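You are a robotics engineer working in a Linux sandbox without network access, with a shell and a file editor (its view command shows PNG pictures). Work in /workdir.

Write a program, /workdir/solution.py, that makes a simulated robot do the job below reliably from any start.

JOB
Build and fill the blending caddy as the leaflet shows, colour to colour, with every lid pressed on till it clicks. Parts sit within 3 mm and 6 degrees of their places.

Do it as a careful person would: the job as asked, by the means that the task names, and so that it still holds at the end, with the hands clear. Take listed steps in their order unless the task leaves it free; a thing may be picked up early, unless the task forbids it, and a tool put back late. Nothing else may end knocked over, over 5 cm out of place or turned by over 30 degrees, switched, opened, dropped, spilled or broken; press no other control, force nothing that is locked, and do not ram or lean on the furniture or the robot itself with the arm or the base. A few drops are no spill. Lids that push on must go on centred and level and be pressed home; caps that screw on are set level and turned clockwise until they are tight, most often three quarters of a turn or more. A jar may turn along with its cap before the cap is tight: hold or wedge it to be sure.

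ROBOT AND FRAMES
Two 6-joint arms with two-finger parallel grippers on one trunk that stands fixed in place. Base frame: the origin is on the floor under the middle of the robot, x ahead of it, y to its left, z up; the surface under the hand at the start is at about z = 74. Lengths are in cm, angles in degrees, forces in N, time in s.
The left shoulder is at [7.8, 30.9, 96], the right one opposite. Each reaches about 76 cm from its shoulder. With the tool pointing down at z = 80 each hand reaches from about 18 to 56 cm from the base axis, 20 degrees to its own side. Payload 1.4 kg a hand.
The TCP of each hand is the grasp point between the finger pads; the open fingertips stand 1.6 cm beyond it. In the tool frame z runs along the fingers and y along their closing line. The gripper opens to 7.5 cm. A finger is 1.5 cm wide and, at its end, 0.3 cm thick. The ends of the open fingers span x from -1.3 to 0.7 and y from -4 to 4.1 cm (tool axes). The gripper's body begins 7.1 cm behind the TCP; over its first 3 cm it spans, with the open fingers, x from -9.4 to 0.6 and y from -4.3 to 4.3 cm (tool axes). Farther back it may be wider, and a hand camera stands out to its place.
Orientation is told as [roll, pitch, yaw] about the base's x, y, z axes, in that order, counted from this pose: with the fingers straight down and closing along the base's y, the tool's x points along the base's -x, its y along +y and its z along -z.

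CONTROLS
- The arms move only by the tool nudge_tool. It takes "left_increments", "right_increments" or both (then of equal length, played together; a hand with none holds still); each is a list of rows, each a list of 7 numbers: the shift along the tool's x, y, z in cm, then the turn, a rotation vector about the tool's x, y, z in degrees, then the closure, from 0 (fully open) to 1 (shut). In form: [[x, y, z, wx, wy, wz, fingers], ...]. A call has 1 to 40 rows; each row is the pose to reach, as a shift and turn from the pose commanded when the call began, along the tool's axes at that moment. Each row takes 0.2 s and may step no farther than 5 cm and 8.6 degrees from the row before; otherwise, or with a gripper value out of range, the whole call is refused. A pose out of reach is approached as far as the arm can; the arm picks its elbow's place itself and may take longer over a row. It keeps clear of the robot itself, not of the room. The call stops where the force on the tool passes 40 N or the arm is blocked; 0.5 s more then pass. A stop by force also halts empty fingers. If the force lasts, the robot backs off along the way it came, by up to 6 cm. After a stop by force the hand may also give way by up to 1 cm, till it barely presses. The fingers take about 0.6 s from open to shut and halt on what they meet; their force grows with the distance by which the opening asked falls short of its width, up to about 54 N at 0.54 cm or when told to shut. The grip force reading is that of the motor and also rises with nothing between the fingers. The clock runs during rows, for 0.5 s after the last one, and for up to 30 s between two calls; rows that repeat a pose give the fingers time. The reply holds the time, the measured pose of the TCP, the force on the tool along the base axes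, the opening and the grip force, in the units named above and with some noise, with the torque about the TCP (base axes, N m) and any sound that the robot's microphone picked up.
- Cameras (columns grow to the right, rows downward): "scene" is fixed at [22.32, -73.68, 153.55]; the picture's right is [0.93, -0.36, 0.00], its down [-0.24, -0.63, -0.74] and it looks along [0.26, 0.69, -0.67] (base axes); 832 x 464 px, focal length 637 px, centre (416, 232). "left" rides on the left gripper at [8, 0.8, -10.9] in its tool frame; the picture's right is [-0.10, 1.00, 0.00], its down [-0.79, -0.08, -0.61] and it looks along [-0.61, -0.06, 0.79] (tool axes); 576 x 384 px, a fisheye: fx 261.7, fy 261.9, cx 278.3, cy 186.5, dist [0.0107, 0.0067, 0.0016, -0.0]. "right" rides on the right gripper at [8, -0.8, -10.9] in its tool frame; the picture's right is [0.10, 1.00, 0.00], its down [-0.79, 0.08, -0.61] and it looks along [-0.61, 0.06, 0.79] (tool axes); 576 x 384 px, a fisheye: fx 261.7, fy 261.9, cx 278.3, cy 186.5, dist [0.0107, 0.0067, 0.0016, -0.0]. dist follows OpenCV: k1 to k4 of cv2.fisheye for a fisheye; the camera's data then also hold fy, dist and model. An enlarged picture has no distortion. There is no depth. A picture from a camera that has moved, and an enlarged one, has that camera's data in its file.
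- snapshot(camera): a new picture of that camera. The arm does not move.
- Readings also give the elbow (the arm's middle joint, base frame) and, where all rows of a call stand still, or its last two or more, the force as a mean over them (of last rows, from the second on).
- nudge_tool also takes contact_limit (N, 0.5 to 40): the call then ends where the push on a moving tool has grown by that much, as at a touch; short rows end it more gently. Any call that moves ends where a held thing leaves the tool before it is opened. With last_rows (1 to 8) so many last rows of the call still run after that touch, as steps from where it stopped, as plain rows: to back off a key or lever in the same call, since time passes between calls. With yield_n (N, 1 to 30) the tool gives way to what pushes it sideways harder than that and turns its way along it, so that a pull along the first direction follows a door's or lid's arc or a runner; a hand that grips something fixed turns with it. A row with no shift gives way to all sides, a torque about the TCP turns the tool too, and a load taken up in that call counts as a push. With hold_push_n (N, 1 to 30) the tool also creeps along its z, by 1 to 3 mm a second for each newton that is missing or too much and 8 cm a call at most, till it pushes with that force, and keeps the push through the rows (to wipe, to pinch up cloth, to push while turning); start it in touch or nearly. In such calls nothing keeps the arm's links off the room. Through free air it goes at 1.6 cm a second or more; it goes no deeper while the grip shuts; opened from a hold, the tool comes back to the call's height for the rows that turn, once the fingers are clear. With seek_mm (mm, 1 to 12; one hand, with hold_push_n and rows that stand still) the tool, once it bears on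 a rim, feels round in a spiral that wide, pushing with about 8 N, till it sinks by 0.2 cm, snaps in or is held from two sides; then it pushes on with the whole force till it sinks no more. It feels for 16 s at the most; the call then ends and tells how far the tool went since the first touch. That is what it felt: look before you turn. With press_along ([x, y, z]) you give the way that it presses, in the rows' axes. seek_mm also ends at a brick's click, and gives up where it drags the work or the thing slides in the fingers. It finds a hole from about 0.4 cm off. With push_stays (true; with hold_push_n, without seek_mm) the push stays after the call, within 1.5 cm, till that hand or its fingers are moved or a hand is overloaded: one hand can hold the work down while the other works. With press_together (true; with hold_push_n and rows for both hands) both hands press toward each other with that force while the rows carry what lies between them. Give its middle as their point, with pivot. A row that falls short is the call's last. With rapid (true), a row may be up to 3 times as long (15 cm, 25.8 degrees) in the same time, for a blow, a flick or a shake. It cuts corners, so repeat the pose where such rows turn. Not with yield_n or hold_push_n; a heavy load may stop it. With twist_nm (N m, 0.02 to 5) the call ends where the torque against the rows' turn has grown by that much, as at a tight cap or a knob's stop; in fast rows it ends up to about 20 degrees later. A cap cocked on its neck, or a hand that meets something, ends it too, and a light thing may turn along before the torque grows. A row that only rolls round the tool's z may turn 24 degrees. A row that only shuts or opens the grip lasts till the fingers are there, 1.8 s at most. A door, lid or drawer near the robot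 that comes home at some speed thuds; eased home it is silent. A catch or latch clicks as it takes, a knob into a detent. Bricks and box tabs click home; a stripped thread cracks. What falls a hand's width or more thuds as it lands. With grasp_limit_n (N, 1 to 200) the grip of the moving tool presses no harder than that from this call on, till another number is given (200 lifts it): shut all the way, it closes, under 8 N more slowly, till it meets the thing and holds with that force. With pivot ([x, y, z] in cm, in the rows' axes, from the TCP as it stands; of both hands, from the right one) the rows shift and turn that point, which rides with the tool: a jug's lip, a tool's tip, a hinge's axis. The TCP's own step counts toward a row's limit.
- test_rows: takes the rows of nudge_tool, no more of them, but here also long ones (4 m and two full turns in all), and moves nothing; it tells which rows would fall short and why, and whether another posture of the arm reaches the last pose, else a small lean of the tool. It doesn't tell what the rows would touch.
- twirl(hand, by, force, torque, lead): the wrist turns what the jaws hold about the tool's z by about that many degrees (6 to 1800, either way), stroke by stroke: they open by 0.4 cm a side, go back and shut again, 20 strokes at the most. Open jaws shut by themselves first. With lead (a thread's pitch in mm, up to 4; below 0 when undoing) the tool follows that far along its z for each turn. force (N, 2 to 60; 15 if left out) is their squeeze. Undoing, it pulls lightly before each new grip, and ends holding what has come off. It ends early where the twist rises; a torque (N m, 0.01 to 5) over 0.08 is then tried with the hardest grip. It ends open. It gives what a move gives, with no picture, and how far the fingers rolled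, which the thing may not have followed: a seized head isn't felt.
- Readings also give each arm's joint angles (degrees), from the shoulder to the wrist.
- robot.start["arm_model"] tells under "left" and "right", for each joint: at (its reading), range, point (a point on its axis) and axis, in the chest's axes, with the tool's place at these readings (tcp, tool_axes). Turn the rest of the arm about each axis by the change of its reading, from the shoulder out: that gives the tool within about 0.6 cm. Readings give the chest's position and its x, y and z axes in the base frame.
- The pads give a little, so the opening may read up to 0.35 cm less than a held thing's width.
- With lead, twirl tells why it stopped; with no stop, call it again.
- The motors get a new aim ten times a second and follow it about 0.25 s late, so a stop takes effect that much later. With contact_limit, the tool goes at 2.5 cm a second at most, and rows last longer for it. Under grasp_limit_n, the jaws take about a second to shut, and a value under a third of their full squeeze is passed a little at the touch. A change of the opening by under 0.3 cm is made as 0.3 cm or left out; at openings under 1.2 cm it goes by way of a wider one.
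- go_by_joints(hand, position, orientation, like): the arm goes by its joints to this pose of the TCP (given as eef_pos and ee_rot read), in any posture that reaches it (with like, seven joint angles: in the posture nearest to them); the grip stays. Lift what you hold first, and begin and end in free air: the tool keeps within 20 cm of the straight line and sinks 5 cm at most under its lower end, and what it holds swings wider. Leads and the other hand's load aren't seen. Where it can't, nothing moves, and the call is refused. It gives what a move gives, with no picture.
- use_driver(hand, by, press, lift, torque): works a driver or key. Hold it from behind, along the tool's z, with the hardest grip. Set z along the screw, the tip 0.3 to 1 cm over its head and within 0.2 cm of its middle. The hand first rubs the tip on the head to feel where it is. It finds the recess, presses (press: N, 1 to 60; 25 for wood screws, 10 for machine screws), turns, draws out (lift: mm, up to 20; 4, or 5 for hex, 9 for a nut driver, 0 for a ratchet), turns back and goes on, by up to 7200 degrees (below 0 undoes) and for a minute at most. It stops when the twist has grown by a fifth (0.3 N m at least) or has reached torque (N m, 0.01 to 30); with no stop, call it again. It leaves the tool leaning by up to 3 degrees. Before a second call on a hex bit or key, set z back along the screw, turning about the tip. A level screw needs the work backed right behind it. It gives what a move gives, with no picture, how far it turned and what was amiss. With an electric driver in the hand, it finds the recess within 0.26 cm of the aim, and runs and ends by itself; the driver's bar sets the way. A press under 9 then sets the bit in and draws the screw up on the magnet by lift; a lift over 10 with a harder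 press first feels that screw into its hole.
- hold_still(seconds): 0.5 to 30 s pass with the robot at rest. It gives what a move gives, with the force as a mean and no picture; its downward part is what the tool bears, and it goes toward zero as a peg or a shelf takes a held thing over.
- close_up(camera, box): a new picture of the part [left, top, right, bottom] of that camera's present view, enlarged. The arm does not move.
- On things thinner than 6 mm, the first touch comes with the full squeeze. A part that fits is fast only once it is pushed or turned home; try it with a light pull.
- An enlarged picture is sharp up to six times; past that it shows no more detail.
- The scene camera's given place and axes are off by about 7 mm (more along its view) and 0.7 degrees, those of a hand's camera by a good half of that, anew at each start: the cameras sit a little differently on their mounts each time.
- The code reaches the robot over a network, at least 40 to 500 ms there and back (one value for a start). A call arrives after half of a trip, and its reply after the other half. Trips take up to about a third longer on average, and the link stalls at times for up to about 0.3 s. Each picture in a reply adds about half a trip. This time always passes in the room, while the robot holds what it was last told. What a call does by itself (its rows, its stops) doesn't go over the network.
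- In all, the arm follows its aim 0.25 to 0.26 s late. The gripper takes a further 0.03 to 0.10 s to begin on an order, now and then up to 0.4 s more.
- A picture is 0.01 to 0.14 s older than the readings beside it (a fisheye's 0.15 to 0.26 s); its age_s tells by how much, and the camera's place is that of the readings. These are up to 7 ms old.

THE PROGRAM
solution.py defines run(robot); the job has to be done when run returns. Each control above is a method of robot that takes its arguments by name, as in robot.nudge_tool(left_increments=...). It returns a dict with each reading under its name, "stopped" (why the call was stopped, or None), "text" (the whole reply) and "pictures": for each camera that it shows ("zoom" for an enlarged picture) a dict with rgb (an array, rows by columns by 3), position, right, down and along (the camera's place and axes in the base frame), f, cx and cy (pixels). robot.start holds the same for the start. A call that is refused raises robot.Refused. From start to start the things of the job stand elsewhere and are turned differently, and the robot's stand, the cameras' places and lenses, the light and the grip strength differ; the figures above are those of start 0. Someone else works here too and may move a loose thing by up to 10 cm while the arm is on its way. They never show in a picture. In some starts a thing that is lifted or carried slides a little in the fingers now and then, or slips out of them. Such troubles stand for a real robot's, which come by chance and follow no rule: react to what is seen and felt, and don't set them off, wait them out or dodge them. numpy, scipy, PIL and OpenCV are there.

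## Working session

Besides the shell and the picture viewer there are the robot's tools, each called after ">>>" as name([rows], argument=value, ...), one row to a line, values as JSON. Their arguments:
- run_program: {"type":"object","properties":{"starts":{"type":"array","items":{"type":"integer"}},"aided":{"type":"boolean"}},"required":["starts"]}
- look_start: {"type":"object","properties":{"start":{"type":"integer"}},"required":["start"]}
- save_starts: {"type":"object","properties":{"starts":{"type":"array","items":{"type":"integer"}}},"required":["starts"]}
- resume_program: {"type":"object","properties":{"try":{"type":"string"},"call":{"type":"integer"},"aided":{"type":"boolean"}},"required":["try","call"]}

Start 0 reads:
t: 0.0
left_eef_pos: [27.92, 43.03, 96.12]
left_ee_rot: [0.2, 0.4, 0.6]
left_wrist_force: [0.5, 0.0, -0.4]
left_wrist_torque: [0.0, -0.01, -0.01]
left_finger_gap: 7.5
left_grasp_force: 0.0
left_joint angles: [-26.2, 5.1, 0.0, 103.5, 71.5, 90.4, -25.6]
left_elbow: [9.91, 31.89, 122.3]
right_eef_pos: [23.63, -48.69, 98.19]
right_ee_rot: [-0.4, 0.0, -0.5]
right_wrist_force: [-0.1, -0.7, 0.5]
right_wrist_torque: [0.03, 0.03, -0.01]
right_finger_gap: 7.5
right_grasp_force: 0.1
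right_joint angles: [-40.2, 3.5, 0.0, 100.6, 75.7, 90.3, -39.7]
right_elbow: [8.79, -32.3, 122.4]
chest position: [0.02, -0.01, 95.99]
chest axes: [[1.0, 0.0, 0.0], [0.0, 1.0, 0.0], [0.0, 0.0, 1.0]]
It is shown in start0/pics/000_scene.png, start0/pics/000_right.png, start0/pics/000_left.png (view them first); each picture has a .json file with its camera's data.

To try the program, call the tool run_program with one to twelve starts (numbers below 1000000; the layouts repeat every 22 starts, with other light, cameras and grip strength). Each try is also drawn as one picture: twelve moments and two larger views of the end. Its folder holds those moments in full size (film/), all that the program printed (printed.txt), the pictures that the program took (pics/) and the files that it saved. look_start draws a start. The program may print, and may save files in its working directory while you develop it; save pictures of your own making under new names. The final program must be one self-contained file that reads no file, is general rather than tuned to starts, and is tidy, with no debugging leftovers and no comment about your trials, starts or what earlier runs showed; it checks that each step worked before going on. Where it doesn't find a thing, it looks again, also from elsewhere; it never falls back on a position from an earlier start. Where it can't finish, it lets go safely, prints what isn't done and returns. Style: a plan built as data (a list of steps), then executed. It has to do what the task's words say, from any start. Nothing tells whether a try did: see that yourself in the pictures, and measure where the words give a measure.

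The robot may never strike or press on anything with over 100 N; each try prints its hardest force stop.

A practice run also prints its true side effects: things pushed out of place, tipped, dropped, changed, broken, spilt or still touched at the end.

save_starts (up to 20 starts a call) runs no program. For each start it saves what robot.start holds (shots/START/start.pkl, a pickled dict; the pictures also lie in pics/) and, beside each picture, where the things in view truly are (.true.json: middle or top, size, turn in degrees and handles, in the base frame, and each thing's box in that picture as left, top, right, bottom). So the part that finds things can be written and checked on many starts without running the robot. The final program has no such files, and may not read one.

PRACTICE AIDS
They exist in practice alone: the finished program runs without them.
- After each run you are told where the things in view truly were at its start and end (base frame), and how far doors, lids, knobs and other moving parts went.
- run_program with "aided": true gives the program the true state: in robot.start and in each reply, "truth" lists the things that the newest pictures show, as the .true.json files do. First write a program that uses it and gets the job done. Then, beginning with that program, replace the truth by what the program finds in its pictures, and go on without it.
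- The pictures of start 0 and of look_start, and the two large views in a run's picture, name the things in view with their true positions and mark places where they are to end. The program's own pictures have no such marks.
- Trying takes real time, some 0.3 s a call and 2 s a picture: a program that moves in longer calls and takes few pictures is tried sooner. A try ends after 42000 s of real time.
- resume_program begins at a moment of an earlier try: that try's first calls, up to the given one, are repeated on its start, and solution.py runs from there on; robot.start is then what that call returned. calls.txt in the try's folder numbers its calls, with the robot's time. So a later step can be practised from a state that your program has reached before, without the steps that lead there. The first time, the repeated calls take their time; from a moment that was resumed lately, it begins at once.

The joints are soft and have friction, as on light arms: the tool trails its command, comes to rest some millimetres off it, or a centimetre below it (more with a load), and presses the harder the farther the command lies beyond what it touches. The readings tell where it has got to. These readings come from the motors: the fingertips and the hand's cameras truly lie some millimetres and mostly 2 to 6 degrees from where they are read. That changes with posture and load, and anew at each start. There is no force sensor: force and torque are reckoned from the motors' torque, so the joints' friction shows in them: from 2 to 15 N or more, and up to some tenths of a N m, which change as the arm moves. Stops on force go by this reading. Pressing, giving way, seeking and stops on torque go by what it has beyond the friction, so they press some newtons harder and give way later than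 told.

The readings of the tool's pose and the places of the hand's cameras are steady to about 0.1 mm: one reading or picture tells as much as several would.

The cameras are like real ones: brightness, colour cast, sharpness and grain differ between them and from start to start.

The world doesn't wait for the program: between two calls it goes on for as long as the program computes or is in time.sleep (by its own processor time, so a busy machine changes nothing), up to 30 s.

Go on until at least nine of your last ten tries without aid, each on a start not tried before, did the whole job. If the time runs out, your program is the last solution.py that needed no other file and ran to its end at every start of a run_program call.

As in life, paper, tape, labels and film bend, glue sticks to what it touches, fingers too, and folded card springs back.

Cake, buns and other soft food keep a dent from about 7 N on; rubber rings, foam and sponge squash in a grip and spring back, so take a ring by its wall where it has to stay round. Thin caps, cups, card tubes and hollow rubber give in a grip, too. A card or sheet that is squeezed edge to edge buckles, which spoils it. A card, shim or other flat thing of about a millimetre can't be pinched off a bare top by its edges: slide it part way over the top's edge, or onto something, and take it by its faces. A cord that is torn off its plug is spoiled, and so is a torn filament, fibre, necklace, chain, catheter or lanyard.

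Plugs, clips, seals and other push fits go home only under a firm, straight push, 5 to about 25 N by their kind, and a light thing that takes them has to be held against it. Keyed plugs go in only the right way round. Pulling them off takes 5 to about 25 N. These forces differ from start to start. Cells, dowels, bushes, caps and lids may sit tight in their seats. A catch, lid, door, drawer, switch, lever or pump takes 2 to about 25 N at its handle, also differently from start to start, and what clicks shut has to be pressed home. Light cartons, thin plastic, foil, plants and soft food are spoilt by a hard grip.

```bash
cd /workdir; ls -laR . | head -50; cat start0/pics/*.json; nproc; free -g; python3 -c "import cv2, scipy, numpy; print(cv2.__version__, scipy.__version__, numpy.__version__)"
```

```text
.:
total 16
drwxr-xr-x  4 agent agent 4096 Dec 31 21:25 .
drwxr-xr-x 22 root  root  4096 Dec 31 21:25 ..
drwxr-xr-x  2 agent agent 4096 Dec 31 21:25 pics
drwxr-xr-x  3 agent agent 4096 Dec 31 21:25 start0

./pics:
total 8
drwxr-xr-x 2 agent agent 4096 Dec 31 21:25 .
drwxr-xr-x 4 agent agent 4096 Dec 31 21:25 ..

./start0:
total 12
drwxr-xr-x 3 agent agent 4096 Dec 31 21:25 .
drwxr-xr-x 4 agent agent 4096 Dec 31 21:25 ..
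drwxr-xr-x 2 agent agent 4096 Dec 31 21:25 pics

./start0/pics:
total 1244
drwxr-xr-x 2 agent agent   4096 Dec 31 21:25 .
drwxr-xr-x 3 agent agent   4096 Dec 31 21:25 ..
-rw-r--r-- 1 agent agent    267 Jan  1  1970 000_left.json
-rw-r--r-- 1 agent agent 322892 Jan  1  1970 000_left.png
-rw-r--r-- 1 agent agent    268 Jan  1  1970 000_right.json
-rw-r--r-- 1 agent agent 310975 Jan  1  1970 000_right.png
-rw-r--r-- 1 agent agent    197 Jan  1  1970 000_scene.json
-rw-r--r-- 1 agent agent 615712 Jan  1  1970 000_scene.png
{"position": [20.05, 43.7, 107.1], "right": [0.0871, 0.9962, 0.0028], "down": [0.7915, -0.0709, 0.607], "along": [0.6049, -0.0506, -0.7946], "f": 261.7, "cx": 278.3, "cy": 186.5, "fy": 261.9, "dist": [0.0107, 0.0067, 0.0016, -0.0], "model": "fisheye", "age_s": 0.188}{"position": [15.54, -49.43, 109.1], "right": [-0.0888, 0.996, -0.0067], "down": [0.7877, 0.0743, 0.6115], "along": [0.6095, 0.049, -0.7912], "f": 261.7, "cx": 278.3, "cy": 186.5, "fy": 261.9, "dist": [0.0107, 0.0067, 0.0016, -0.0], "model": "fisheye", "age_s": 0.233}{"position": [22.32, -73.68, 153.55], "right": [0.9347, -0.3555, 0.0], "down": [-0.2383, -0.6265, -0.7421], "along": [0.2638, 0.6936, -0.6703], "f": 637.4, "cx": 416.0, "cy": 232.0, "age_s": 0.099}2
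               total        used        free      shared  buff/cache   available
Mem:               3           0           3           0           0           3
Swap:              0           0           0
4.12.0 1.16.1 2.3.5
```

View /workdir/start0/pics/000_scene.png

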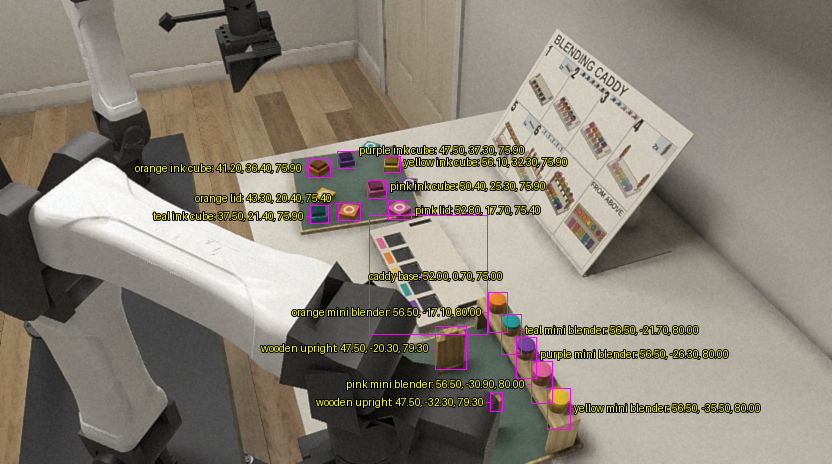

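View /workdir/start0/pics/000_right.png

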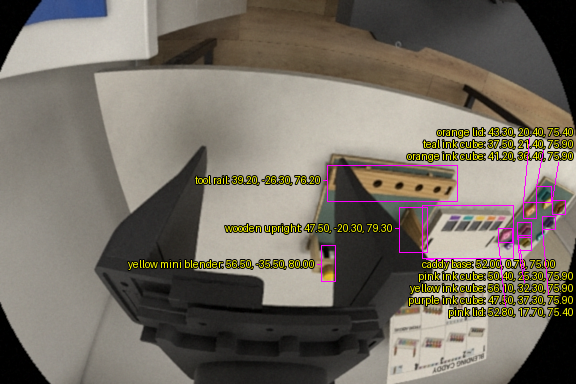

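View /workdir/start0/pics/000_left.png

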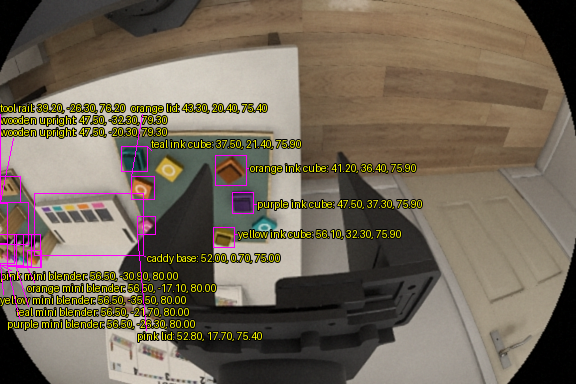

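>>> save_starts(starts=[0,1,2,3,4,5,6,7,8,9,10,11,12,13,14,15,16,17,18,19])

```text
shots/0: start.pkl, pics/000_scene.true.json, pics/000_right.true.json, pics/000_left.true.json
shots/1: start.pkl, pics/000_scene.true.json, pics/000_right.true.json, pics/000_left.true.json
shots/2: start.pkl, pics/000_scene.true.json, pics/000_right.true.json, pics/000_left.true.json
shots/3: start.pkl, pics/000_scene.true.json, pics/000_right.true.json, pics/000_left.true.json
shots/4: start.pkl, pics/000_scene.true.json, pics/000_right.true.json, pics/000_left.true.json
shots/5: start.pkl, pics/000_scene.true.json, pics/000_right.true.json, pics/000_left.true.json
shots/6: start.pkl, pics/000_scene.true.json, pics/000_right.true.json, pics/000_left.true.json
shots/7: start.pkl, pics/000_scene.true.json, pics/000_right.true.json, pics/000_left.true.json
shots/8: start.pkl, pics/000_scene.true.json, pics/000_right.true.json, pics/000_left.true.json
shots/9: start.pkl, pics/000_scene.true.json, pics/000_right.true.json, pics/000_left.true.json
shots/10: start.pkl, pics/000_scene.true.json, pics/000_right.true.json, pics/000_left.true.json
shots/11: start.pkl, pics/000_scene.true.json, pics/000_right.true.json, pics/000_left.true.json
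shots/12: start.pkl, pics/000_scene.true.json, pics/000_right.true.json, pics/000_left.true.json
shots/13: start.pkl, pics/000_scene.true.json, pics/000_right.true.json, pics/000_left.true.json
shots/14: start.pkl, pics/000_scene.true.json, pics/000_right.true.json, pics/000_left.true.json
shots/15: start.pkl, pics/000_scene.true.json, pics/000_right.true.json, pics/000_left.true.json
shots/16: start.pkl, pics/000_scene.true.json, pics/000_right.true.json, pics/000_left.true.json
shots/17: start.pkl, pics/000_scene.true.json, pics/000_right.true.json, pics/000_left.true.json
shots/18: start.pkl, pics/000_scene.true.json, pics/000_right.true.json, pics/000_left.true.json
shots/19: start.pkl, pics/000_scene.true.json, pics/000_right.true.json, pics/000_left.true.json
```

```bash
cd /workdir; cat > solution.py <<'EOF'
def run(robot):
    print({k:v for k,v in robot.start.items() if k not in ('pictures',)})
    for box in ([480,20,700,280],[500,30,640,140],[560,70,700,180],[490,100,600,230],[540,150,660,270],[280,130,430,240],[360,200,500,340],[420,280,600,464]):
        r = robot.close_up(camera='scene', box=box)
        print(r['text'])
EOF
```

```text
(no output)
```

>>> run_program(starts=[0], aided=true)

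```text
start 0: the program ran to its end; ended at 6 s after 8 calls; force stops 0; side effects: none; picture: runs/002_start0/film.png
truly, at the start (base frame, cm): caddy base middle [52.0, 0.7, 75.0], turned -89.0 degrees; pink ink cube middle [50.4, 25.3, 75.9], turned 83.0 degrees; pink mini blender middle [56.5, -30.9, 80.0], turned -90.0 degrees; orange ink cube middle [41.2, 36.4, 75.9], turned 30.0 degrees; orange mini blender middle [56.5, -17.1, 80.0], turned -90.0 degrees; yellow ink cube middle [56.1, 32.3, 75.9], turned -114.0 degrees; yellow mini blender middle [56.5, -35.5, 80.0], turned -90.0 degrees; teal ink cube middle [37.5, 21.4, 75.9], turned -100.0 degrees; teal mini blender middle [56.5, -21.7, 80.0], turned -90.0 degrees; purple ink cube middle [47.5, 37.3, 75.9], turned 176.0 degrees; purple mini blender middle [56.5, -26.3, 80.0], turned -90.0 degrees; wooden upright middle [47.5, -20.3, 79.3], turned -90.0 degrees; wooden upright middle [47.5, -32.3, 79.3], turned -90.0 degrees; tool rail middle [39.2, -26.3, 76.2], turned -90.0 degrees; pink lid middle [52.8, 17.7, 75.4], turned 115.0 degrees; orange lid middle [43.3, 20.4, 75.4], turned 145.0 degrees
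truly, at the end (base frame, cm): caddy base middle [52.0, 0.7, 75.0], turned -89.0 degrees; pink ink cube middle [50.4, 25.3, 75.9], turned 83.0 degrees; pink mini blender middle [56.5, -30.9, 80.0], turned -90.0 degrees; orange ink cube middle [41.2, 36.4, 75.9], turned 30.0 degrees; orange mini blender middle [56.5, -17.1, 80.0], turned -90.0 degrees; yellow ink cube middle [56.1, 32.3, 75.9], turned -114.0 degrees; yellow mini blender middle [56.5, -35.5, 80.0], turned -90.0 degrees; teal ink cube middle [37.5, 21.4, 75.9], turned -100.0 degrees; teal mini blender middle [56.5, -21.7, 80.0], turned -90.0 degrees; purple ink cube middle [47.5, 37.3, 75.9], turned 176.0 degrees; purple mini blender middle [56.5, -26.3, 80.0], turned -90.0 degrees; wooden upright middle [47.5, -20.3, 79.3], turned -90.0 degrees; wooden upright middle [47.5, -32.3, 79.3], turned -90.0 degrees; tool rail middle [39.2, -26.3, 76.2], turned -90.0 degrees; pink lid middle [52.8, 17.7, 75.4], turned 115.0 degrees; orange lid middle [43.3, 20.4, 75.4], turned 145.0 degrees
'yaw': -90.0, 'tilt': 0, 'foot_top_z': [76.3, 83.8]}, {'name': 'wooden upright', 'centre': [47.5, -20.3, 79.3], 'size': [1.0, 4.4, 8.8], 'yaw': -90.0, 'tilt': 0, 'foot_top_z': [74.9, 83.7]}, {'name': 'wooden upright', 'centre': [47.5, -32.3, 79.3], 'size': [1.0, 4.4, 8.8], 'yaw': -90.0, 'tilt': 0, 'foot_top_z': [74.9, 83.7]}, {'name': 'tool rail', 'centre': [39.2, -26.3, 76.2], 'size': [24.8, 4.2, 1.0], 'yaw': -90.0, 'tilt': 0, 'foot_top_z': [75.7, 76.7]}, {'name': 'pink lid', 'centre': [52.8, 17.7, 75.4], 'size': [3.3, 3.3, 1.1], 'yaw': 115.0, 'tilt': 0, 'foot_top_z': [74.9, 76.0]}, {'name': 'orange lid', 'centre': [43.3, 20.4, 75.4], 'size': [3.3, 3.3, 1.1], 'yaw': 145.0, 'tilt': 0, 'foot_top_z': [74.9, 76.0]}], 'arm_model':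 {'left': {'at': [-26.2, 5.14, 0.0, 103.54, 71.55, 90.36, -25.61], 'range': [[-148.0, 173.0], [-88.0, 118.0], [0.0, 0.0], [2.0, 175.0], [-88.0, 88.0], [2.0, 178.0], [-118.0, 118.0]], 'point': [[6.0, 30.0, -4.09], [7.8, 30.88, 0.0], [7.8, 30.88, 0.0], [9.92, 31.93, 26.29], [32.47, 43.02, 24.13], [35.98, 44.76, 16.71], [32.42, 43.02, 13.2]], 'axis': [[0.0, 0.0, -1.0], [-0.4415, 0.8972, 0.0], [0.0, 0.0, 0.0], [-0.4415, 0.8972, 0.0], [-0.4415, 0.8972, 0.0], [0.8972, 0.4415, -0.004], [0.0063, -0.0038, 1.0]], 'slides': [False, False, False, False, False, False, False], 'tcp': [27.94, 43.03, 0.13], 'tool_axes': [[-0.9999, -0.0103, 0.0063], [-0.0103, 0.9999, 0.0038], [-0.0063, 0.0038, -1.0]]}, 'right': {'at': [-40.2, 3.48, 0.0, 100.57, 75.72, 90.29, -39.7], 'range': [[-148.0, 173.0], [-88.0, 118.0], [0.0, 0.0], [2.0, 175.0], [-88.0, 88.0], [2.0, 178.0], [-118.0, 118.0]], 'point': [[6.0, -30.0, -4.09], [7.53, -31.29, 0.0], [7.53, -31.29, 0.0], [8.75, -32.32, 26.35], [28.02, -48.6, 26.22], [31.06, -51.17, 18.84], [28.04, -48.65, 15.29]], 'axis': [[0.0, 0.0, 1.0], [0.6454, 0.7638, 0.0], [0.0, 0.0, 0.0], [0.6454, 0.7638, 0.0], [0.6454, 0.7638, 0.0], [-0.7638, 0.6454, -0.0039], [-0.0003, -0.0064, -1.0]], 'slides': [False, False, False, False, False, False, False], 'tcp': [23.64, -48.69, 2.19], 'tool_axes': [[-1.0, 0.0088, 0.0003], [0.0087, 0.9999, -0.0064], [-0.0003, -0.0064, -1.0]]}}}
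1.78 times; it has an f, cx and cy of its own
4.22 times; it has an f, cx and cy of its own
4.22 times; it has an f, cx and cy of its own
3.57 times; it has an f, cx and cy of its own
3.87 times; it has an f, cx and cy of its own
4.22 times; it has an f, cx and cy of its own
3.31 times; it has an f, cx and cy of its own
2.52 times; it has an f, cx and cy of its own
```

```bash
cd /workdir; ls -R runs | head -60; cat runs/002_start0/calls.txt; head -c 6000 runs/002_start0/printed.txt; cat shots/0/pics/000_scene.true.json
```

```text
runs:
002_start0

runs/002_start0:
calls.txt
film
film.png
pics
printed.txt
solution.py

runs/002_start0/film:
00_0s.png
01_0s.png
02_0s.png
03_5s.png
04_5s.png
05_5s.png
06_5s.png
07_5s.png
08_5s.png
09_6s.png
10_6s.png
11_6s.png

runs/002_start0/pics:
000_left.json
000_left.png
000_right.json
000_right.png
000_scene.json
000_scene.png
001_zoom.json
001_zoom.png
002_zoom.json
002_zoom.png
003_zoom.json
003_zoom.png
004_zoom.json
004_zoom.png
005_zoom.json
005_zoom.png
006_zoom.json
006_zoom.png
007_zoom.json
007_zoom.png
008_zoom.json
008_zoom.png
1 0.4 s close_up
2 1.1 s close_up
3 1.8 s close_up
4 2.5 s close_up
5 3.2 s close_up
6 3.9 s close_up
7 4.5 s close_up
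8 5.2 s close_up
{'stopped': None, 'text': 't: 0.0\nleft_eef_pos: [27.92, 43.03, 96.12]\nleft_ee_rot: [0.2, 0.4, 0.6]\nleft_wrist_force: [0.5, 0.0, -0.4]\nleft_wrist_torque: [0.0, -0.01, -0.01]\nleft_finger_gap: 7.5\nleft_grasp_force: 0.0\nleft_joint angles: [-26.2, 5.1, 0.0, 103.5, 71.5, 90.4, -25.6]\nleft_elbow: [9.91, 31.89, 122.3]\nright_eef_pos: [23.63, -48.69, 98.19]\nright_ee_rot: [-0.4, 0.0, -0.5]\nright_wrist_force: [-0.1, -0.7, 0.5]\nright_wrist_torque: [0.03, 0.03, -0.01]\nright_finger_gap: 7.5\nright_grasp_force: 0.1\nright_joint angles: [-40.2, 3.5, 0.0, 100.6, 75.7, 90.3, -39.7]\nright_elbow: [8.79, -32.3, 122.4]\nchest position: [0.02, -0.01, 95.99]\nchest axes: [[1.0, 0.0, 0.0], [0.0, 1.0, 0.0], [0.0, 0.0, 1.0]]', 't': 0.0, 'left_eef_pos': [27.92, 43.03, 96.12], 'left_ee_rot': [0.2, 0.4, 0.6], 'left_wrist_force': [0.5, 0.0, -0.4], 'left_wrist_torque': [0.0, -0.01, -0.01], 'left_finger_gap': 7.5, 'left_grasp_force': 0.0, 'left_joint angles': [-26.2, 5.1, 0.0, 103.5, 71.5, 90.4, -25.6], 'left_elbow': [9.91, 31.89, 122.3], 'right_eef_pos': [23.63, -48.69, 98.19], 'right_ee_rot': [-0.4, 0.0, -0.5], 'right_wrist_force': [-0.1, -0.7, 0.5], 'right_wrist_torque': [0.03, 0.03, -0.01], 'right_finger_gap': 7.5, 'right_grasp_force': 0.1, 'right_joint angles': [-40.2, 3.5, 0.0, 100.6, 75.7, 90.3, -39.7], 'right_elbow': [8.79, -32.3, 122.4], 'chest position': [0.02, -0.01, 95.99], 'chest axes': [[1.0, 0.0, 0.0], [0.0, 1.0, 0.0], [0.0, 0.0, 1.0]], 'truth': [{'name': 'caddy base', 'centre': [52.0, 0.7, 75.0], 'size': [25.2, 13.0, 2.0], 'yaw': -89.0, 'tilt': 0, 'foot_top_z': [74.0, 76.0]}, {'name': 'pink ink cube', 'centre': [50.4, 25.3, 75.9], 'size': [3.3, 3.3, 2.1], 'yaw': 83.0, 'tilt': 0, 'foot_top_z': [74.9, 77.0]}, {'name': 'pink mini blender', 'centre': [56.5, -30.9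, 80.0], 'size': [2.7, 2.7, 7.5], 'yaw': -90.0, 'tilt': 0, 'foot_top_z': [76.3, 83.8]}, {'name': 'orange ink cube', 'centre': [41.2, 36.4, 75.9], 'size': [3.3, 3.3, 2.1], 'yaw': 30.0, 'tilt': 0, 'foot_top_z': [74.9, 77.0]}, {'name': 'orange mini blender', 'centre': [56.5, -17.1, 80.0], 'size': [2.7, 2.7, 7.5], 'yaw': -90.0, 'tilt': 0, 'foot_top_z': [76.3, 83.8]}, {'name': 'yellow ink cube', 'centre': [56.1, 32.3, 75.9], 'size': [3.3, 3.3, 2.1], 'yaw': -114.0, 'tilt': 0, 'foot_top_z': [74.9, 77.0]}, {'name': 'yellow mini blender', 'centre': [56.5, -35.5, 80.0], 'size': [2.7, 2.7, 7.5], 'yaw': -90.0, 'tilt': 0, 'foot_top_z': [76.3, 83.8]}, {'name': 'teal ink cube', 'centre': [37.5, 21.4, 75.9], 'size': [3.3, 3.3, 2.1], 'yaw': -100.0, 'tilt': 0, 'foot_top_z': [74.9, 77.0]}, {'name': 'teal mini blender', 'centre': [56.5, -21.7, 80.0], 'size': [2.7, 2.7, 7.5], 'yaw': -90.0, 'tilt': 0, 'foot_top_z': [76.3, 83.8]}, {'name': 'purple ink cube', 'centre': [47.5, 37.3, 75.9], 'size': [3.3, 3.3, 2.1], 'yaw': 176.0, 'tilt': 0, 'foot_top_z': [74.9, 77.0]}, {'name': 'purple mini blender', 'centre': [56.5, -26.3, 80.0], 'size': [2.7, 2.7, 7.5], 'yaw': -90.0, 'tilt': 0, 'foot_top_z': [76.3, 83.8]}, {'name': 'wooden upright', 'centre': [47.5, -20.3, 79.3], 'size': [1.0, 4.4, 8.8], 'yaw': -90.0, 'tilt': 0, 'foot_top_z': [74.9, 83.7]}, {'name': 'wooden upright', 'centre': [47.5, -32.3, 79.3], 'size': [1.0, 4.4, 8.8], 'yaw': -90.0, 'tilt': 0, 'foot_top_z': [74.9, 83.7]}, {'name': 'tool rail', 'centre': [39.2, -26.3, 76.2], 'size': [24.8, 4.2, 1.0], 'yaw': -90.0, 'tilt': 0, 'foot_top_z': [75.7, 76.7]}, {'name': 'pink lid', 'centre': [52.8, 17.7, 75.4], 'size': [3.3, 3.3, 1.1], 'yaw': 115.0, 'tilt': 0, 'foot_top_z': [74.9, 76.0]}, {'name': 'orange lid', 'centre': [43.3, 20.4, 75.4], 'size': [3.3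, 3.3, 1.1], 'yaw': 145.0, 'tilt': 0, 'foot_top_z': [74.9, 76.0]}], 'arm_model': {'left': {'at': [-26.2, 5.14, 0.0, 103.54, 71.55, 90.36, -25.61], 'range': [[-148.0, 173.0], [-88.0, 118.0], [0.0, 0.0], [2.0, 175.0], [-88.0, 88.0], [2.0, 178.0], [-118.0, 118.0]], 'point': [[6.0, 30.0, -4.09], [7.8, 30.88, 0.0], [7.8, 30.88, 0.0], [9.92, 31.93, 26.29], [32.47, 43.02, 24.13], [35.98, 44.76, 16.71], [32.42, 43.02, 13.2]], 'axis': [[0.0, 0.0, -1.0], [-0.4415, 0.8972, 0.0], [0.0, 0.0, 0.0], [-0.4415, 0.8972, 0.0], [-0.4415, 0.8972, 0.0], [0.8972, 0.4415, -0.004], [0.0063, -0.0038, 1.0]], 'slides': [False, False, False, False, False, False, False], 'tcp': [27.94, 43.03, 0.13], 'tool_axes': [[-0.9999, -0.0103, 0.0063], [-0.0103, 0.9999, 0.0038], [-0.0063, 0.0038, -1.0]]}, 'right': {'at': [-40.2, 3.48, 0.0, 100.57, 75.72, 90.29, -39.7], 'range': [[-148.0, 173.0], [-88.0, 118.0], [0.0, 0.0], [2.0, 175.0], [-88.0, 88.0], [2.0, 178.0], [-118.0, 118.0]], 'point': [[6.0, -30.0, -4.09], [7.53, -31.29, 0.0], [7.53, -31.29, 0.0], [8.75, -32.32, 26.35], [28.02, -48.6, 26.22], [31.06, -51.17, 18.84], [28.04, -48.65, 15.29]], 'axis': [[0.0, 0.0, 1.0], [0.6454, 0.7638, 0.0], [0.0, 0.0, 0.0], [0.6454, 0.7638, 0.0], [0.6454, 0.7638, 0.0], [-0.7638, 0.6454, -0.0039], [-0.0003, -0.0064, -1.0]], 'slides': [False, False, False, False, False, False, False], 'tcp': [23.64, -48.69, 2.19], 'tool_axes': [[-1.0, 0.0088, 0.0003], [0.0087, 0.9999, -0.0064], [-0.0003, -0.0064, -1.0]]}}}
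1.78 times; it has an f, cx and cy of its own
4.22 times; it has an f, cx and cy of its own
4.22 times; it has an f, cx and cy of its own
3.57 times; it has an f, cx and cy of its own
3.87 times; it has an f, cx and cy of its own
4.22 times; it has an f, cx and cy of its own
3.31 times; it has an f, cx and cy of its own
2.52 times; it has an f, cx and cy of its own
{"time_s": 0.0, "things": [{"name": "caddy base", "centre": [52.0, 0.7, 75.0], "size": [25.2, 13.0, 2.0], "yaw": -89.0, "tilt": 0, "foot_top_z": [74.0, 76.0], "box": [369, 215, 487, 334]}, {"name": "pink ink cube", "centre": [50.4, 25.3, 75.9], "size": [3.3, 3.3, 2.1], "yaw": 83.0, "tilt": 0, "foot_top_z": [74.9, 77.0], "box": [367, 180, 386, 198]}, {"name": "pink mini blender", "centre": [56.5, -30.9, 80.0], "size": [2.7, 2.7, 7.5], "yaw": -90.0, "tilt": 0, "foot_top_z": [76.3, 83.8], "box": [531, 361, 552, 403]}, {"name": "orange ink cube", "centre": [41.2, 36.4, 75.9], "size": [3.3, 3.3, 2.1], "yaw": 30.0, "tilt": 0, "foot_top_z": [74.9, 77.0], "box": [308, 159, 330, 177]}, {"name": "orange mini blender", "centre": [56.5, -17.1, 80.0], "size": [2.7, 2.7, 7.5], "yaw": -90.0, "tilt": 0, "foot_top_z": [76.3, 83.8], "box": [488, 292, 507, 332]}, {"name": "yellow ink cube", "centre": [56.1, 32.3, 75.9], "size": [3.3, 3.3, 2.1], "yaw": -114.0, "tilt": 0, "foot_top_z": [74.9, 77.0], "box": [383, 156, 400, 172]}, {"name": "yellow mini blender", "centre": [56.5, -35.5, 80.0], "size": [2.7, 2.7, 7.5], "yaw": -90.0, "tilt": 0, "foot_top_z": [76.3, 83.8], "box": [547, 388, 570, 429]}, {"name": "teal ink cube", "centre": [37.5, 21.4, 75.9], "size": [3.3, 3.3, 2.1], "yaw": -100.0, "tilt": 0, "foot_top_z": [74.9, 77.0], "box": [310, 205, 328, 223]}, {"name": "teal mini blender", "centre": [56.5, -21.7, 80.0], "size": [2.7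, 2.7, 7.5], "yaw": -90.0, "tilt": 0, "foot_top_z": [76.3, 83.8], "box": [501, 314, 521, 354]}, {"name": "purple ink cube", "centre": [47.5, 37.3, 75.9], "size": [3.3, 3.3, 2.1], "yaw": 176.0, "tilt": 0, "foot_top_z": [74.9, 77.0], "box": [337, 151, 355, 168]}, {"name": "purple mini blender", "centre": [56.5, -26.3, 80.0], "size": [2.7, 2.7, 7.5], "yaw": -90.0, "tilt": 0, "foot_top_z": [76.3, 83.8], "box": [516, 337, 536, 378]}, {"name": "wooden upright", "centre": [47.5, -20.3, 79.3], "size": [1.0, 4.4, 8.8], "yaw": -90.0, "tilt": 0, "foot_top_z": [74.9, 83.7], "box": [435, 326, 466, 369]}, {"name": "wooden upright", "centre": [47.5, -32.3, 79.3], "size": [1.0, 4.4, 8.8], "yaw": -90.0, "tilt": 0, "foot_top_z": [74.9, 83.7], "box": [490, 392, 502, 411]}, {"name": "tool rail", "centre": [39.2, -26.3, 76.2], "size": [24.8, 4.2, 1.0], "yaw": -90.0, "tilt": 0, "foot_top_z": [75.7, 76.7]}, {"name": "pink lid", "centre": [52.8, 17.7, 75.4], "size": [3.3, 3.3, 1.1], "yaw": 115.0, "tilt": 0, "foot_top_z": [74.9, 76.0], "box": [388, 200, 411, 219]}, {"name": "orange lid", "centre": [43.3, 20.4, 75.4], "size": [3.3, 3.3, 1.1], "yaw": 145.0, "tilt": 0, "foot_top_z": [74.9, 76.0], "box": [338, 203, 360, 220]}]}
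```

View /workdir/runs/002_start0/pics/001_zoom.png

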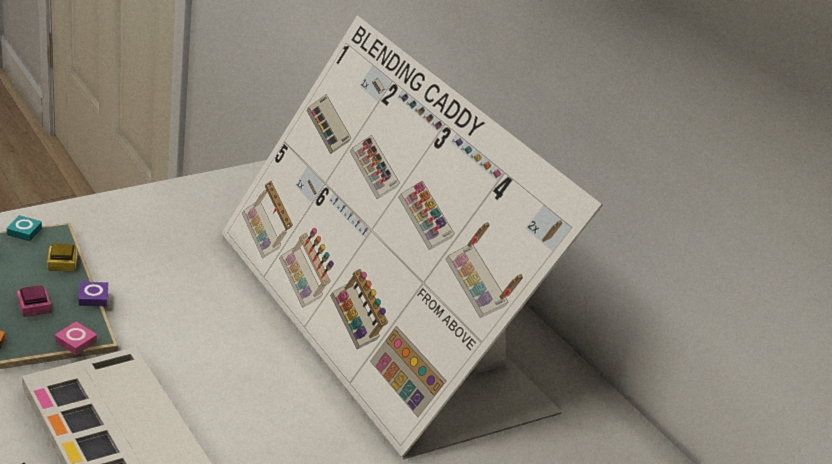

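View /workdir/runs/002_start0/pics/006_zoom.png

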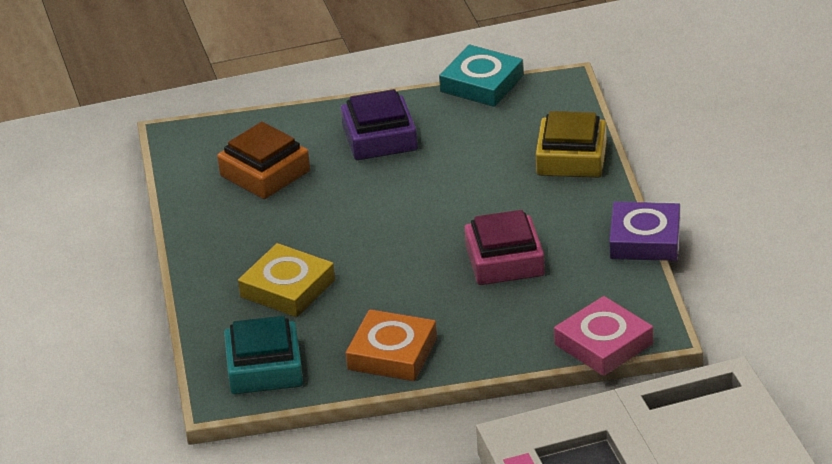

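View /workdir/runs/002_start0/pics/007_zoom.png

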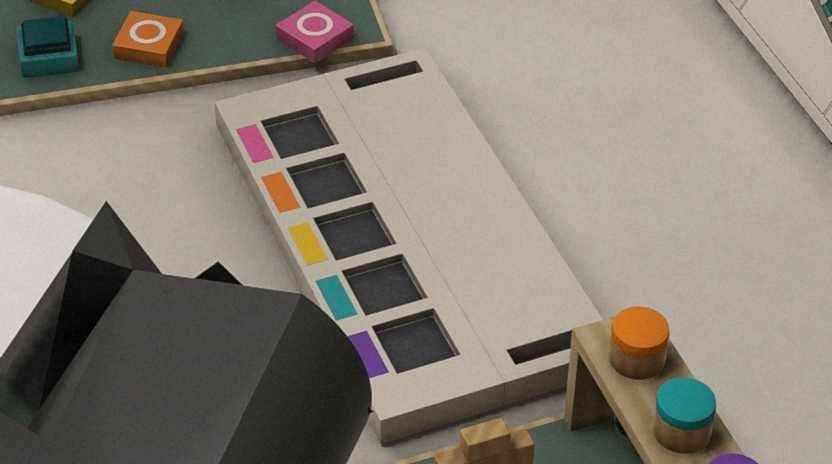

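View /workdir/runs/002_start0/film.png

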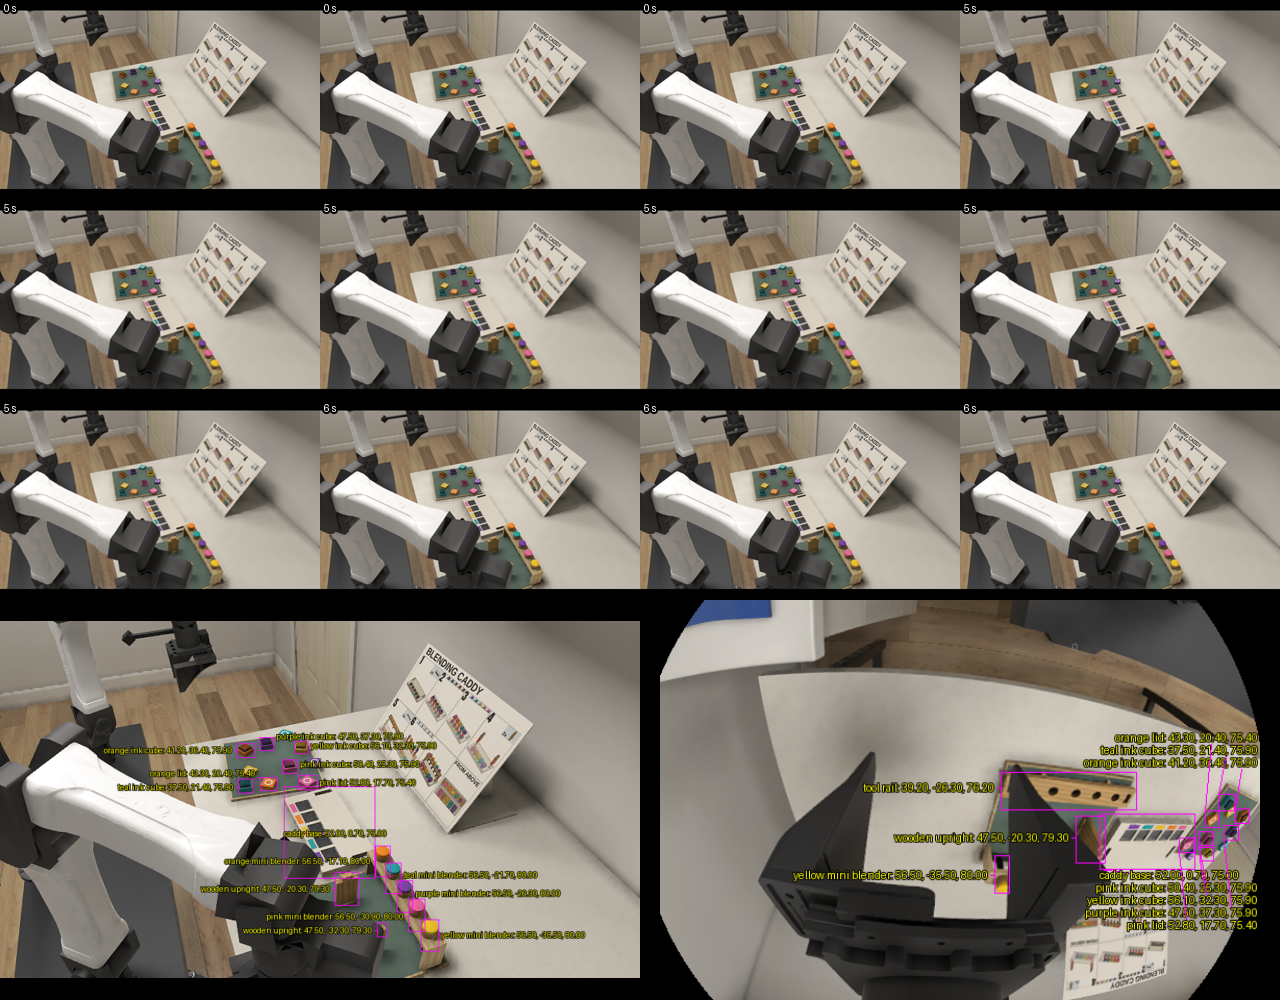

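```bash
cd /workdir; mkdir -p dev; cat > dev/mont.py <<'EOF'
import pickle, numpy as np, cv2, json
ims=[]
for s in range(20):
    d=pickle.load(open(f'shots/{s}/start.pkl','rb'))
    im=d['pictures']['scene']['rgb'].copy()
    cv2.putText(im,str(s),(10,40),0,1.3,(255,0,0),3)
    ims.append(im)
    p=d['pictures']['scene']
    print(s,d['left_eef_pos'],d['right_eef_pos'],d['chest position'],p['position'],p['along'],p['f'],im.shape)
    T={}
    for c in ('scene','left','right'):
        for t in json.load(open(f'shots/{s}/pics/000_{c}.true.json'))['things']:
            T[(t['name'],tuple(t['centre']))]=t
    for k,t in sorted(T.items()):
        if any(w in k[0] for w in ('base','upright','rail','orange mini')) or not any(w in k[0] for w in ('lid','cube','blender')):
            print('    ',k,t['yaw'],t['size'])
for k in range(0,20,6):
    sub=ims[k:k+6]
    while len(sub)<6: sub.append(np.zeros_like(ims[0]))
    M=np.vstack([np.hstack(sub[i:i+2]) for i in (0,2,4)])
    cv2.imwrite(f'dev/mont{k//6}.png',M[:,:,::-1])
EOF
python3 dev/mont.py
```

```text
0 [27.92, 43.03, 96.12] [23.63, -48.69, 98.19] [0.02, -0.01, 95.99] [ 22.32 -73.68 153.55] [ 0.2638  0.6936 -0.6703] 637.4 (464, 832, 3)
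     ('caddy base', (52.0, 0.7, 75.0)) -89.0 [25.2, 13.0, 2.0]
     ('orange mini blender', (56.5, -17.1, 80.0)) -90.0 [2.7, 2.7, 7.5]
     ('tool rail', (39.2, -26.3, 76.2)) -90.0 [24.8, 4.2, 1.0]
     ('wooden upright', (47.5, -32.3, 79.3)) -90.0 [1.0, 4.4, 8.8]
     ('wooden upright', (47.5, -20.3, 79.3)) -90.0 [1.0, 4.4, 8.8]
1 [23.81, 48.57, 100.18] [27.71, -43.26, 96.14] [-0.02, -0.01, 95.99] [ 15.19 135.08 204.09] [ 0.225  -0.6874 -0.6905] 637.4 (464, 832, 3)
     ('caddy base', (50.0, 13.2, 75.0)) -160.0 [25.2, 13.0, 2.0]
     ('orange mini blender', (59.7, -5.9, 80.0)) -99.0 [2.7, 2.7, 7.5]
     ('tool rail', (41.2, -12.1, 76.2)) -99.0 [24.8, 4.2, 1.0]
     ('wooden upright', (48.4, -19.4, 79.3)) -99.0 [1.0, 4.4, 8.8]
     ('wooden upright', (50.3, -7.6, 79.3)) -99.0 [1.0, 4.4, 8.8]
2 [26.91, 44.9, 99.72] [25.14, -47.45, 101.74] [-0.01, -0.01, 95.98] [ -1.04 124.8  203.94] [ 0.2802 -0.6681 -0.6894] 637.4 (464, 832, 3)
     ('caddy base', (51.7, 4.9, 75.0)) -158.0 [25.2, 13.0, 2.0]
     ('orange mini blender', (59.0, -13.7, 80.0)) -96.0 [2.7, 2.7, 7.5]
     ('tool rail', (40.8, -20.9, 76.2)) -96.0 [24.8, 4.2, 1.0]
     ('wooden upright', (48.4, -27.8, 79.3)) -96.0 [1.0, 4.4, 8.8]
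     ('wooden upright', (49.7, -15.9, 79.3)) -96.0 [1.0, 4.4, 8.8]
3 [26.53, 45.79, 96.68] [25.65, -46.92, 96.27] [0.0, 0.02, 96.0] [ 18.73 -57.51 163.03] [ 0.2508  0.5029 -0.8272] 448.8 (464, 832, 3)
     ('caddy base', (50.3, 6.2, 75.0)) 158.0 [25.2, 13.0, 2.0]
     ('orange mini blender', (58.1, -16.5, 80.0)) -103.0 [2.7, 2.7, 7.5]
     ('tool rail', (39.1, -21.6, 76.2)) -103.0 [24.8, 4.2, 1.0]
     ('wooden upright', (45.9, -29.3, 79.3)) -103.0 [1.0, 4.4, 8.8]
     ('wooden upright', (48.6, -17.6, 79.3)) -103.0 [1.0, 4.4, 8.8]
4 [29.78, 39.41, 95.74] [30.37, -25.24, 96.17] [-0.01, 0.0, 96.0] [  6.62 -44.9  166.61] [ 0.3807  0.3673 -0.8486] 536.8 (464, 832, 3)
     ('caddy base', (49.6, -3.7, 75.0)) -97.0 [25.2, 13.0, 2.0]
     ('orange mini blender', (59.1, -29.8, 80.0)) -97.0 [2.7, 2.7, 7.5]
     ('tool rail', (40.7, -36.7, 76.2)) -97.0 [24.8, 4.2, 1.0]
     ('wooden upright', (48.2, -43.7, 79.3)) -97.0 [1.0, 4.4, 8.8]
     ('wooden upright', (49.7, -31.8, 79.3)) -97.0 [1.0, 4.4, 8.8]
5 [30.64, 13.52, 98.75] [31.21, -11.98, 96.19] [0.01, 0.02, 96.0] [ 16.38 -43.19 168.7 ] [ 0.2065  0.4492 -0.8692] 450.1 (464, 832, 3)
     ('caddy base', (39.7, 11.2, 75.0)) -86.0 [25.2, 13.0, 2.0]
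     ('orange mini blender', (49.4, -14.9, 80.0)) -105.0 [2.7, 2.7, 7.5]
     ('tool rail', (30.3, -19.2, 76.2)) -105.0 [24.8, 4.2, 1.0]
     ('wooden upright', (36.8, -27.2, 79.3)) -105.0 [1.0, 4.4, 8.8]
     ('wooden upright', (39.9, -15.6, 79.3)) -105.0 [1.0, 4.4, 8.8]
6 [25.06, 47.39, 96.12] [26.78, -44.94, 95.93] [-0.01, 0.02, 95.99] [ 23.29 -57.82 164.06] [ 0.2082  0.6209 -0.7557] 637.4 (464, 832, 3)
     ('caddy base', (48.7, 11.6, 75.0)) -90.0 [25.2, 13.0, 2.0]
     ('orange mini blender', (51.5, -7.1, 80.0)) -90.0 [2.7, 2.7, 7.5]
     ('tool rail', (34.2, -16.3, 76.2)) -90.0 [24.8, 4.2, 1.0]
     ('wooden upright', (42.5, -22.3, 79.3)) -90.0 [1.0, 4.4, 8.8]
     ('wooden upright', (42.5, -10.3, 79.3)) -90.0 [1.0, 4.4, 8.8]
7 [27.66, 43.79, 96.18] [24.06, -48.5, 98.49] [-0.01, 0.0, 96.03] [-15.66  74.18 186.35] [ 0.4199 -0.5122 -0.7492] 637.4 (464, 832, 3)
     ('caddy base', (47.3, 7.2, 75.0)) -92.0 [25.2, 13.0, 2.0]
     ('orange mini blender', (56.0, -20.4, 80.0)) -104.0 [2.7, 2.7, 7.5]
     ('tool rail', (36.9, -25.1, 76.2)) -104.0 [24.8, 4.2, 1.0]
     ('wooden upright', (43.5, -32.9, 79.3)) -104.0 [1.0, 4.4, 8.8]
     ('wooden upright', (46.4, -21.3, 79.3)) -104.0 [1.0, 4.4, 8.8]
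8 [28.47, 41.93, 96.16] [37.25, -21.95, 96.33] [-0.0, 0.01, 95.99] [  3.02  84.47 110.04] [ 0.4322 -0.8506 -0.2994] 592.0 (464, 832, 3)
     ('caddy base', (39.8, -1.9, 75.0)) -164.0 [25.2, 13.0, 2.0]
     ('orange mini blender', (49.4, -23.3, 80.0)) -105.0 [2.7, 2.7, 7.5]
     ('tool rail', (30.3, -27.7, 76.2)) -105.0 [24.8, 4.2, 1.0]
     ('wooden upright', (36.7, -35.7, 79.3)) -105.0 [1.0, 4.4, 8.8]
     ('wooden upright', (39.9, -24.1, 79.3)) -105.0 [1.0, 4.4, 8.8]
9 [29.76, 39.72, 96.16] [20.66, -51.33, 101.83] [-0.02, -0.01, 95.99] [ 31.1   63.46 158.32] [ 0.1648 -0.6225 -0.7651] 414.5 (464, 832, 3)
     ('caddy base', (50.9, -1.8, 75.0)) -165.0 [25.2, 13.0, 2.0]
     ('orange mini blender', (59.3, -31.0, 80.0)) -109.0 [2.7, 2.7, 7.5]
     ('tool rail', (40.0, -34.1, 76.2)) -109.0 [24.8, 4.2, 1.0]
     ('wooden upright', (45.9, -42.5, 79.3)) -109.0 [1.0, 4.4, 8.8]
     ('wooden upright', (49.8, -31.1, 79.3)) -109.0 [1.0, 4.4, 8.8]
10 [27.29, 44.25, 96.02] [24.47, -48.09, 96.17] [0.01, 0.01, 96.04] [ 40.87 -59.93 167.22] [ 0.0729  0.5093 -0.8575] 567.2 (464, 832, 3)
     ('caddy base', (49.1, 1.7, 75.0)) -102.0 [25.2, 13.0, 2.0]
     ('orange mini blender', (51.5, -17.1, 80.0)) -90.0 [2.7, 2.7, 7.5]
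     ('tool rail', (34.2, -26.3, 76.2)) -90.0 [24.8, 4.2, 1.0]
     ('wooden upright', (42.5, -32.3, 79.3)) -90.0 [1.0, 4.4, 8.8]
     ('wooden upright', (42.5, -20.3, 79.3)) -90.0 [1.0, 4.4, 8.8]
11 [24.63, 47.33, 101.83] [27.3, -44.65, 96.16] [-0.02, -0.0, 96.0] [  2.91  98.87 178.15] [ 0.2794 -0.6363 -0.7191] 596.2 (464, 832, 3)
     ('caddy base', (49.7, 11.6, 75.0)) -82.0 [25.2, 13.0, 2.0]
     ('orange mini blender', (53.5, -11.6, 80.0)) -96.0 [2.7, 2.7, 7.5]
     ('tool rail', (35.4, -19.1, 76.2)) -96.0 [24.8, 4.2, 1.0]
     ('wooden upright', (43.1, -25.9, 79.3)) -96.0 [1.0, 4.4, 8.8]
     ('wooden upright', (44.2, -13.9, 79.3)) -96.0 [1.0, 4.4, 8.8]
12 [30.21, 38.61, 96.07] [29.6, -26.18, 101.67] [0.0, -0.01, 95.99] [ 31.03 -28.56 184.74] [ 0.0873  0.1292 -0.9878] 410.0 (464, 832, 3)
     ('caddy base', (45.7, -6.8, 75.0)) 174.0 [25.2, 13.0, 2.0]
     ('orange mini blender', (54.5, -27.6, 80.0)) -104.0 [2.7, 2.7, 7.5]
     ('tool rail', (35.5, -32.3, 76.2)) -104.0 [24.8, 4.2, 1.0]
     ('wooden upright', (42.0, -40.1, 79.3)) -104.0 [1.0, 4.4, 8.8]
     ('wooden upright', (45.0, -28.5, 79.3)) -104.0 [1.0, 4.4, 8.8]
13 [29.71, 15.67, 99.05] [26.66, -45.54, 96.16] [0.01, 0.0, 95.99] [  8.21  23.57 183.35] [ 0.2226 -0.1778 -0.9586] 523.6 (464, 832, 3)
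     ('caddy base', (37.4, 7.6, 75.0)) 6.0 [25.2, 13.0, 2.0]
     ('orange mini blender', (48.5, -8.6, 80.0)) -95.0 [2.7, 2.7, 7.5]
     ('tool rail', (30.5, -16.2, 76.2)) -95.0 [24.8, 4.2, 1.0]
     ('wooden upright', (38.2, -22.9, 79.3)) -95.0 [1.0, 4.4, 8.8]
     ('wooden upright', (39.3, -10.9, 79.3)) -95.0 [1.0, 4.4, 8.8]
14 [25.75, 46.74, 101.45] [26.42, -45.55, 101.24] [0.0, -0.01, 96.01] [  5.   -49.63 165.66] [ 0.2908  0.474  -0.8311] 472.7 (464, 832, 3)
     ('caddy base', (44.3, 12.6, 75.0)) -88.0 [25.2, 13.0, 2.0]
     ('orange mini blender', (53.6, -13.4, 80.0)) -109.0 [2.7, 2.7, 7.5]
     ('tool rail', (34.3, -16.6, 76.2)) -109.0 [24.8, 4.2, 1.0]
     ('wooden upright', (40.2, -24.9, 79.3)) -109.0 [1.0, 4.4, 8.8]
     ('wooden upright', (44.1, -13.5, 79.3)) -109.0 [1.0, 4.4, 8.8]
15 [26.47, 45.24, 96.12] [25.55, -47.01, 101.74] [0.01, -0.0, 95.99] [ 11.82 -16.84 181.69] [ 0.2144  0.1973 -0.9566] 545.8 (464, 832, 3)
     ('caddy base', (46.4, 6.8, 75.0)) -85.0 [25.2, 13.0, 2.0]
     ('orange mini blender', (51.6, -11.8, 80.0)) -91.0 [2.7, 2.7, 7.5]
     ('tool rail', (34.1, -20.6, 76.2)) -91.0 [24.8, 4.2, 1.0]
     ('wooden upright', (42.3, -26.8, 79.3)) -91.0 [1.0, 4.4, 8.8]
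     ('wooden upright', (42.6, -14.8, 79.3)) -91.0 [1.0, 4.4, 8.8]
16 [26.59, 45.05, 96.27] [25.26, -47.04, 98.5] [-0.01, -0.01, 96.0] [ -0.61 -85.3  180.62] [ 0.316   0.6041 -0.7316] 637.4 (464, 832, 3)
     ('caddy base', (50.9, 5.5, 75.0)) 38.0 [25.2, 13.0, 2.0]
     ('orange mini blender', (60.6, -18.2, 80.0)) -106.0 [2.7, 2.7, 7.5]
     ('tool rail', (41.5, -22.4, 76.2)) -106.0 [24.8, 4.2, 1.0]
     ('wooden upright', (47.9, -30.4, 79.3)) -106.0 [1.0, 4.4, 8.8]
     ('wooden upright', (51.1, -18.9, 79.3)) -106.0 [1.0, 4.4, 8.8]
17 [25.92, 46.58, 96.23] [26.0, -45.83, 102.0] [0.02, -0.01, 96.0] [ 23.32   2.42 187.23] [ 0.1867 -0.0765 -0.9794] 637.4 (464, 832, 3)
     ('caddy base', (50.7, 10.6, 75.0)) -159.0 [25.2, 13.0, 2.0]
     ('orange mini blender', (59.3, -15.8, 80.0)) -98.0 [2.7, 2.7, 7.5]
     ('tool rail', (40.8, -22.4, 76.2)) -98.0 [24.8, 4.2, 1.0]
     ('wooden upright', (48.1, -29.5, 79.3)) -98.0 [1.0, 4.4, 8.8]
     ('wooden upright', (49.9, -17.7, 79.3)) -98.0 [1.0, 4.4, 8.8]
18 [25.24, 47.08, 98.8] [26.68, -45.14, 96.13] [0.01, 0.0, 96.0] [ 40.85  87.3  143.3 ] [ 0.1105 -0.7537 -0.6478] 460.1 (464, 832, 3)
     ('caddy base', (54.8, 12.6, 75.0)) -91.0 [25.2, 13.0, 2.0]
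     ('orange mini blender', (59.0, -8.7, 80.0)) -97.0 [2.7, 2.7, 7.5]
     ('tool rail', (40.7, -15.6, 76.2)) -97.0 [24.8, 4.2, 1.0]
     ('wooden upright', (48.2, -22.6, 79.3)) -97.0 [1.0, 4.4, 8.8]
     ('wooden upright', (49.7, -10.7, 79.3)) -97.0 [1.0, 4.4, 8.8]
19 [28.98, 41.08, 99.45] [32.29, -22.8, 98.53] [0.02, 0.02, 95.99] [  5.39 126.44 197.61] [ 0.2074 -0.7127 -0.6701] 637.4 (464, 832, 3)
     ('caddy base', (43.1, 2.0, 75.0)) -98.0 [25.2, 13.0, 2.0]
     ('orange mini blender', (49.1, -21.4, 80.0)) -102.0 [2.7, 2.7, 7.5]
     ('tool rail', (30.2, -26.8, 76.2)) -102.0 [24.8, 4.2, 1.0]
     ('wooden upright', (37.1, -34.4, 79.3)) -102.0 [1.0, 4.4, 8.8]
     ('wooden upright', (39.6, -22.6, 79.3)) -102.0 [1.0, 4.4, 8.8]
```

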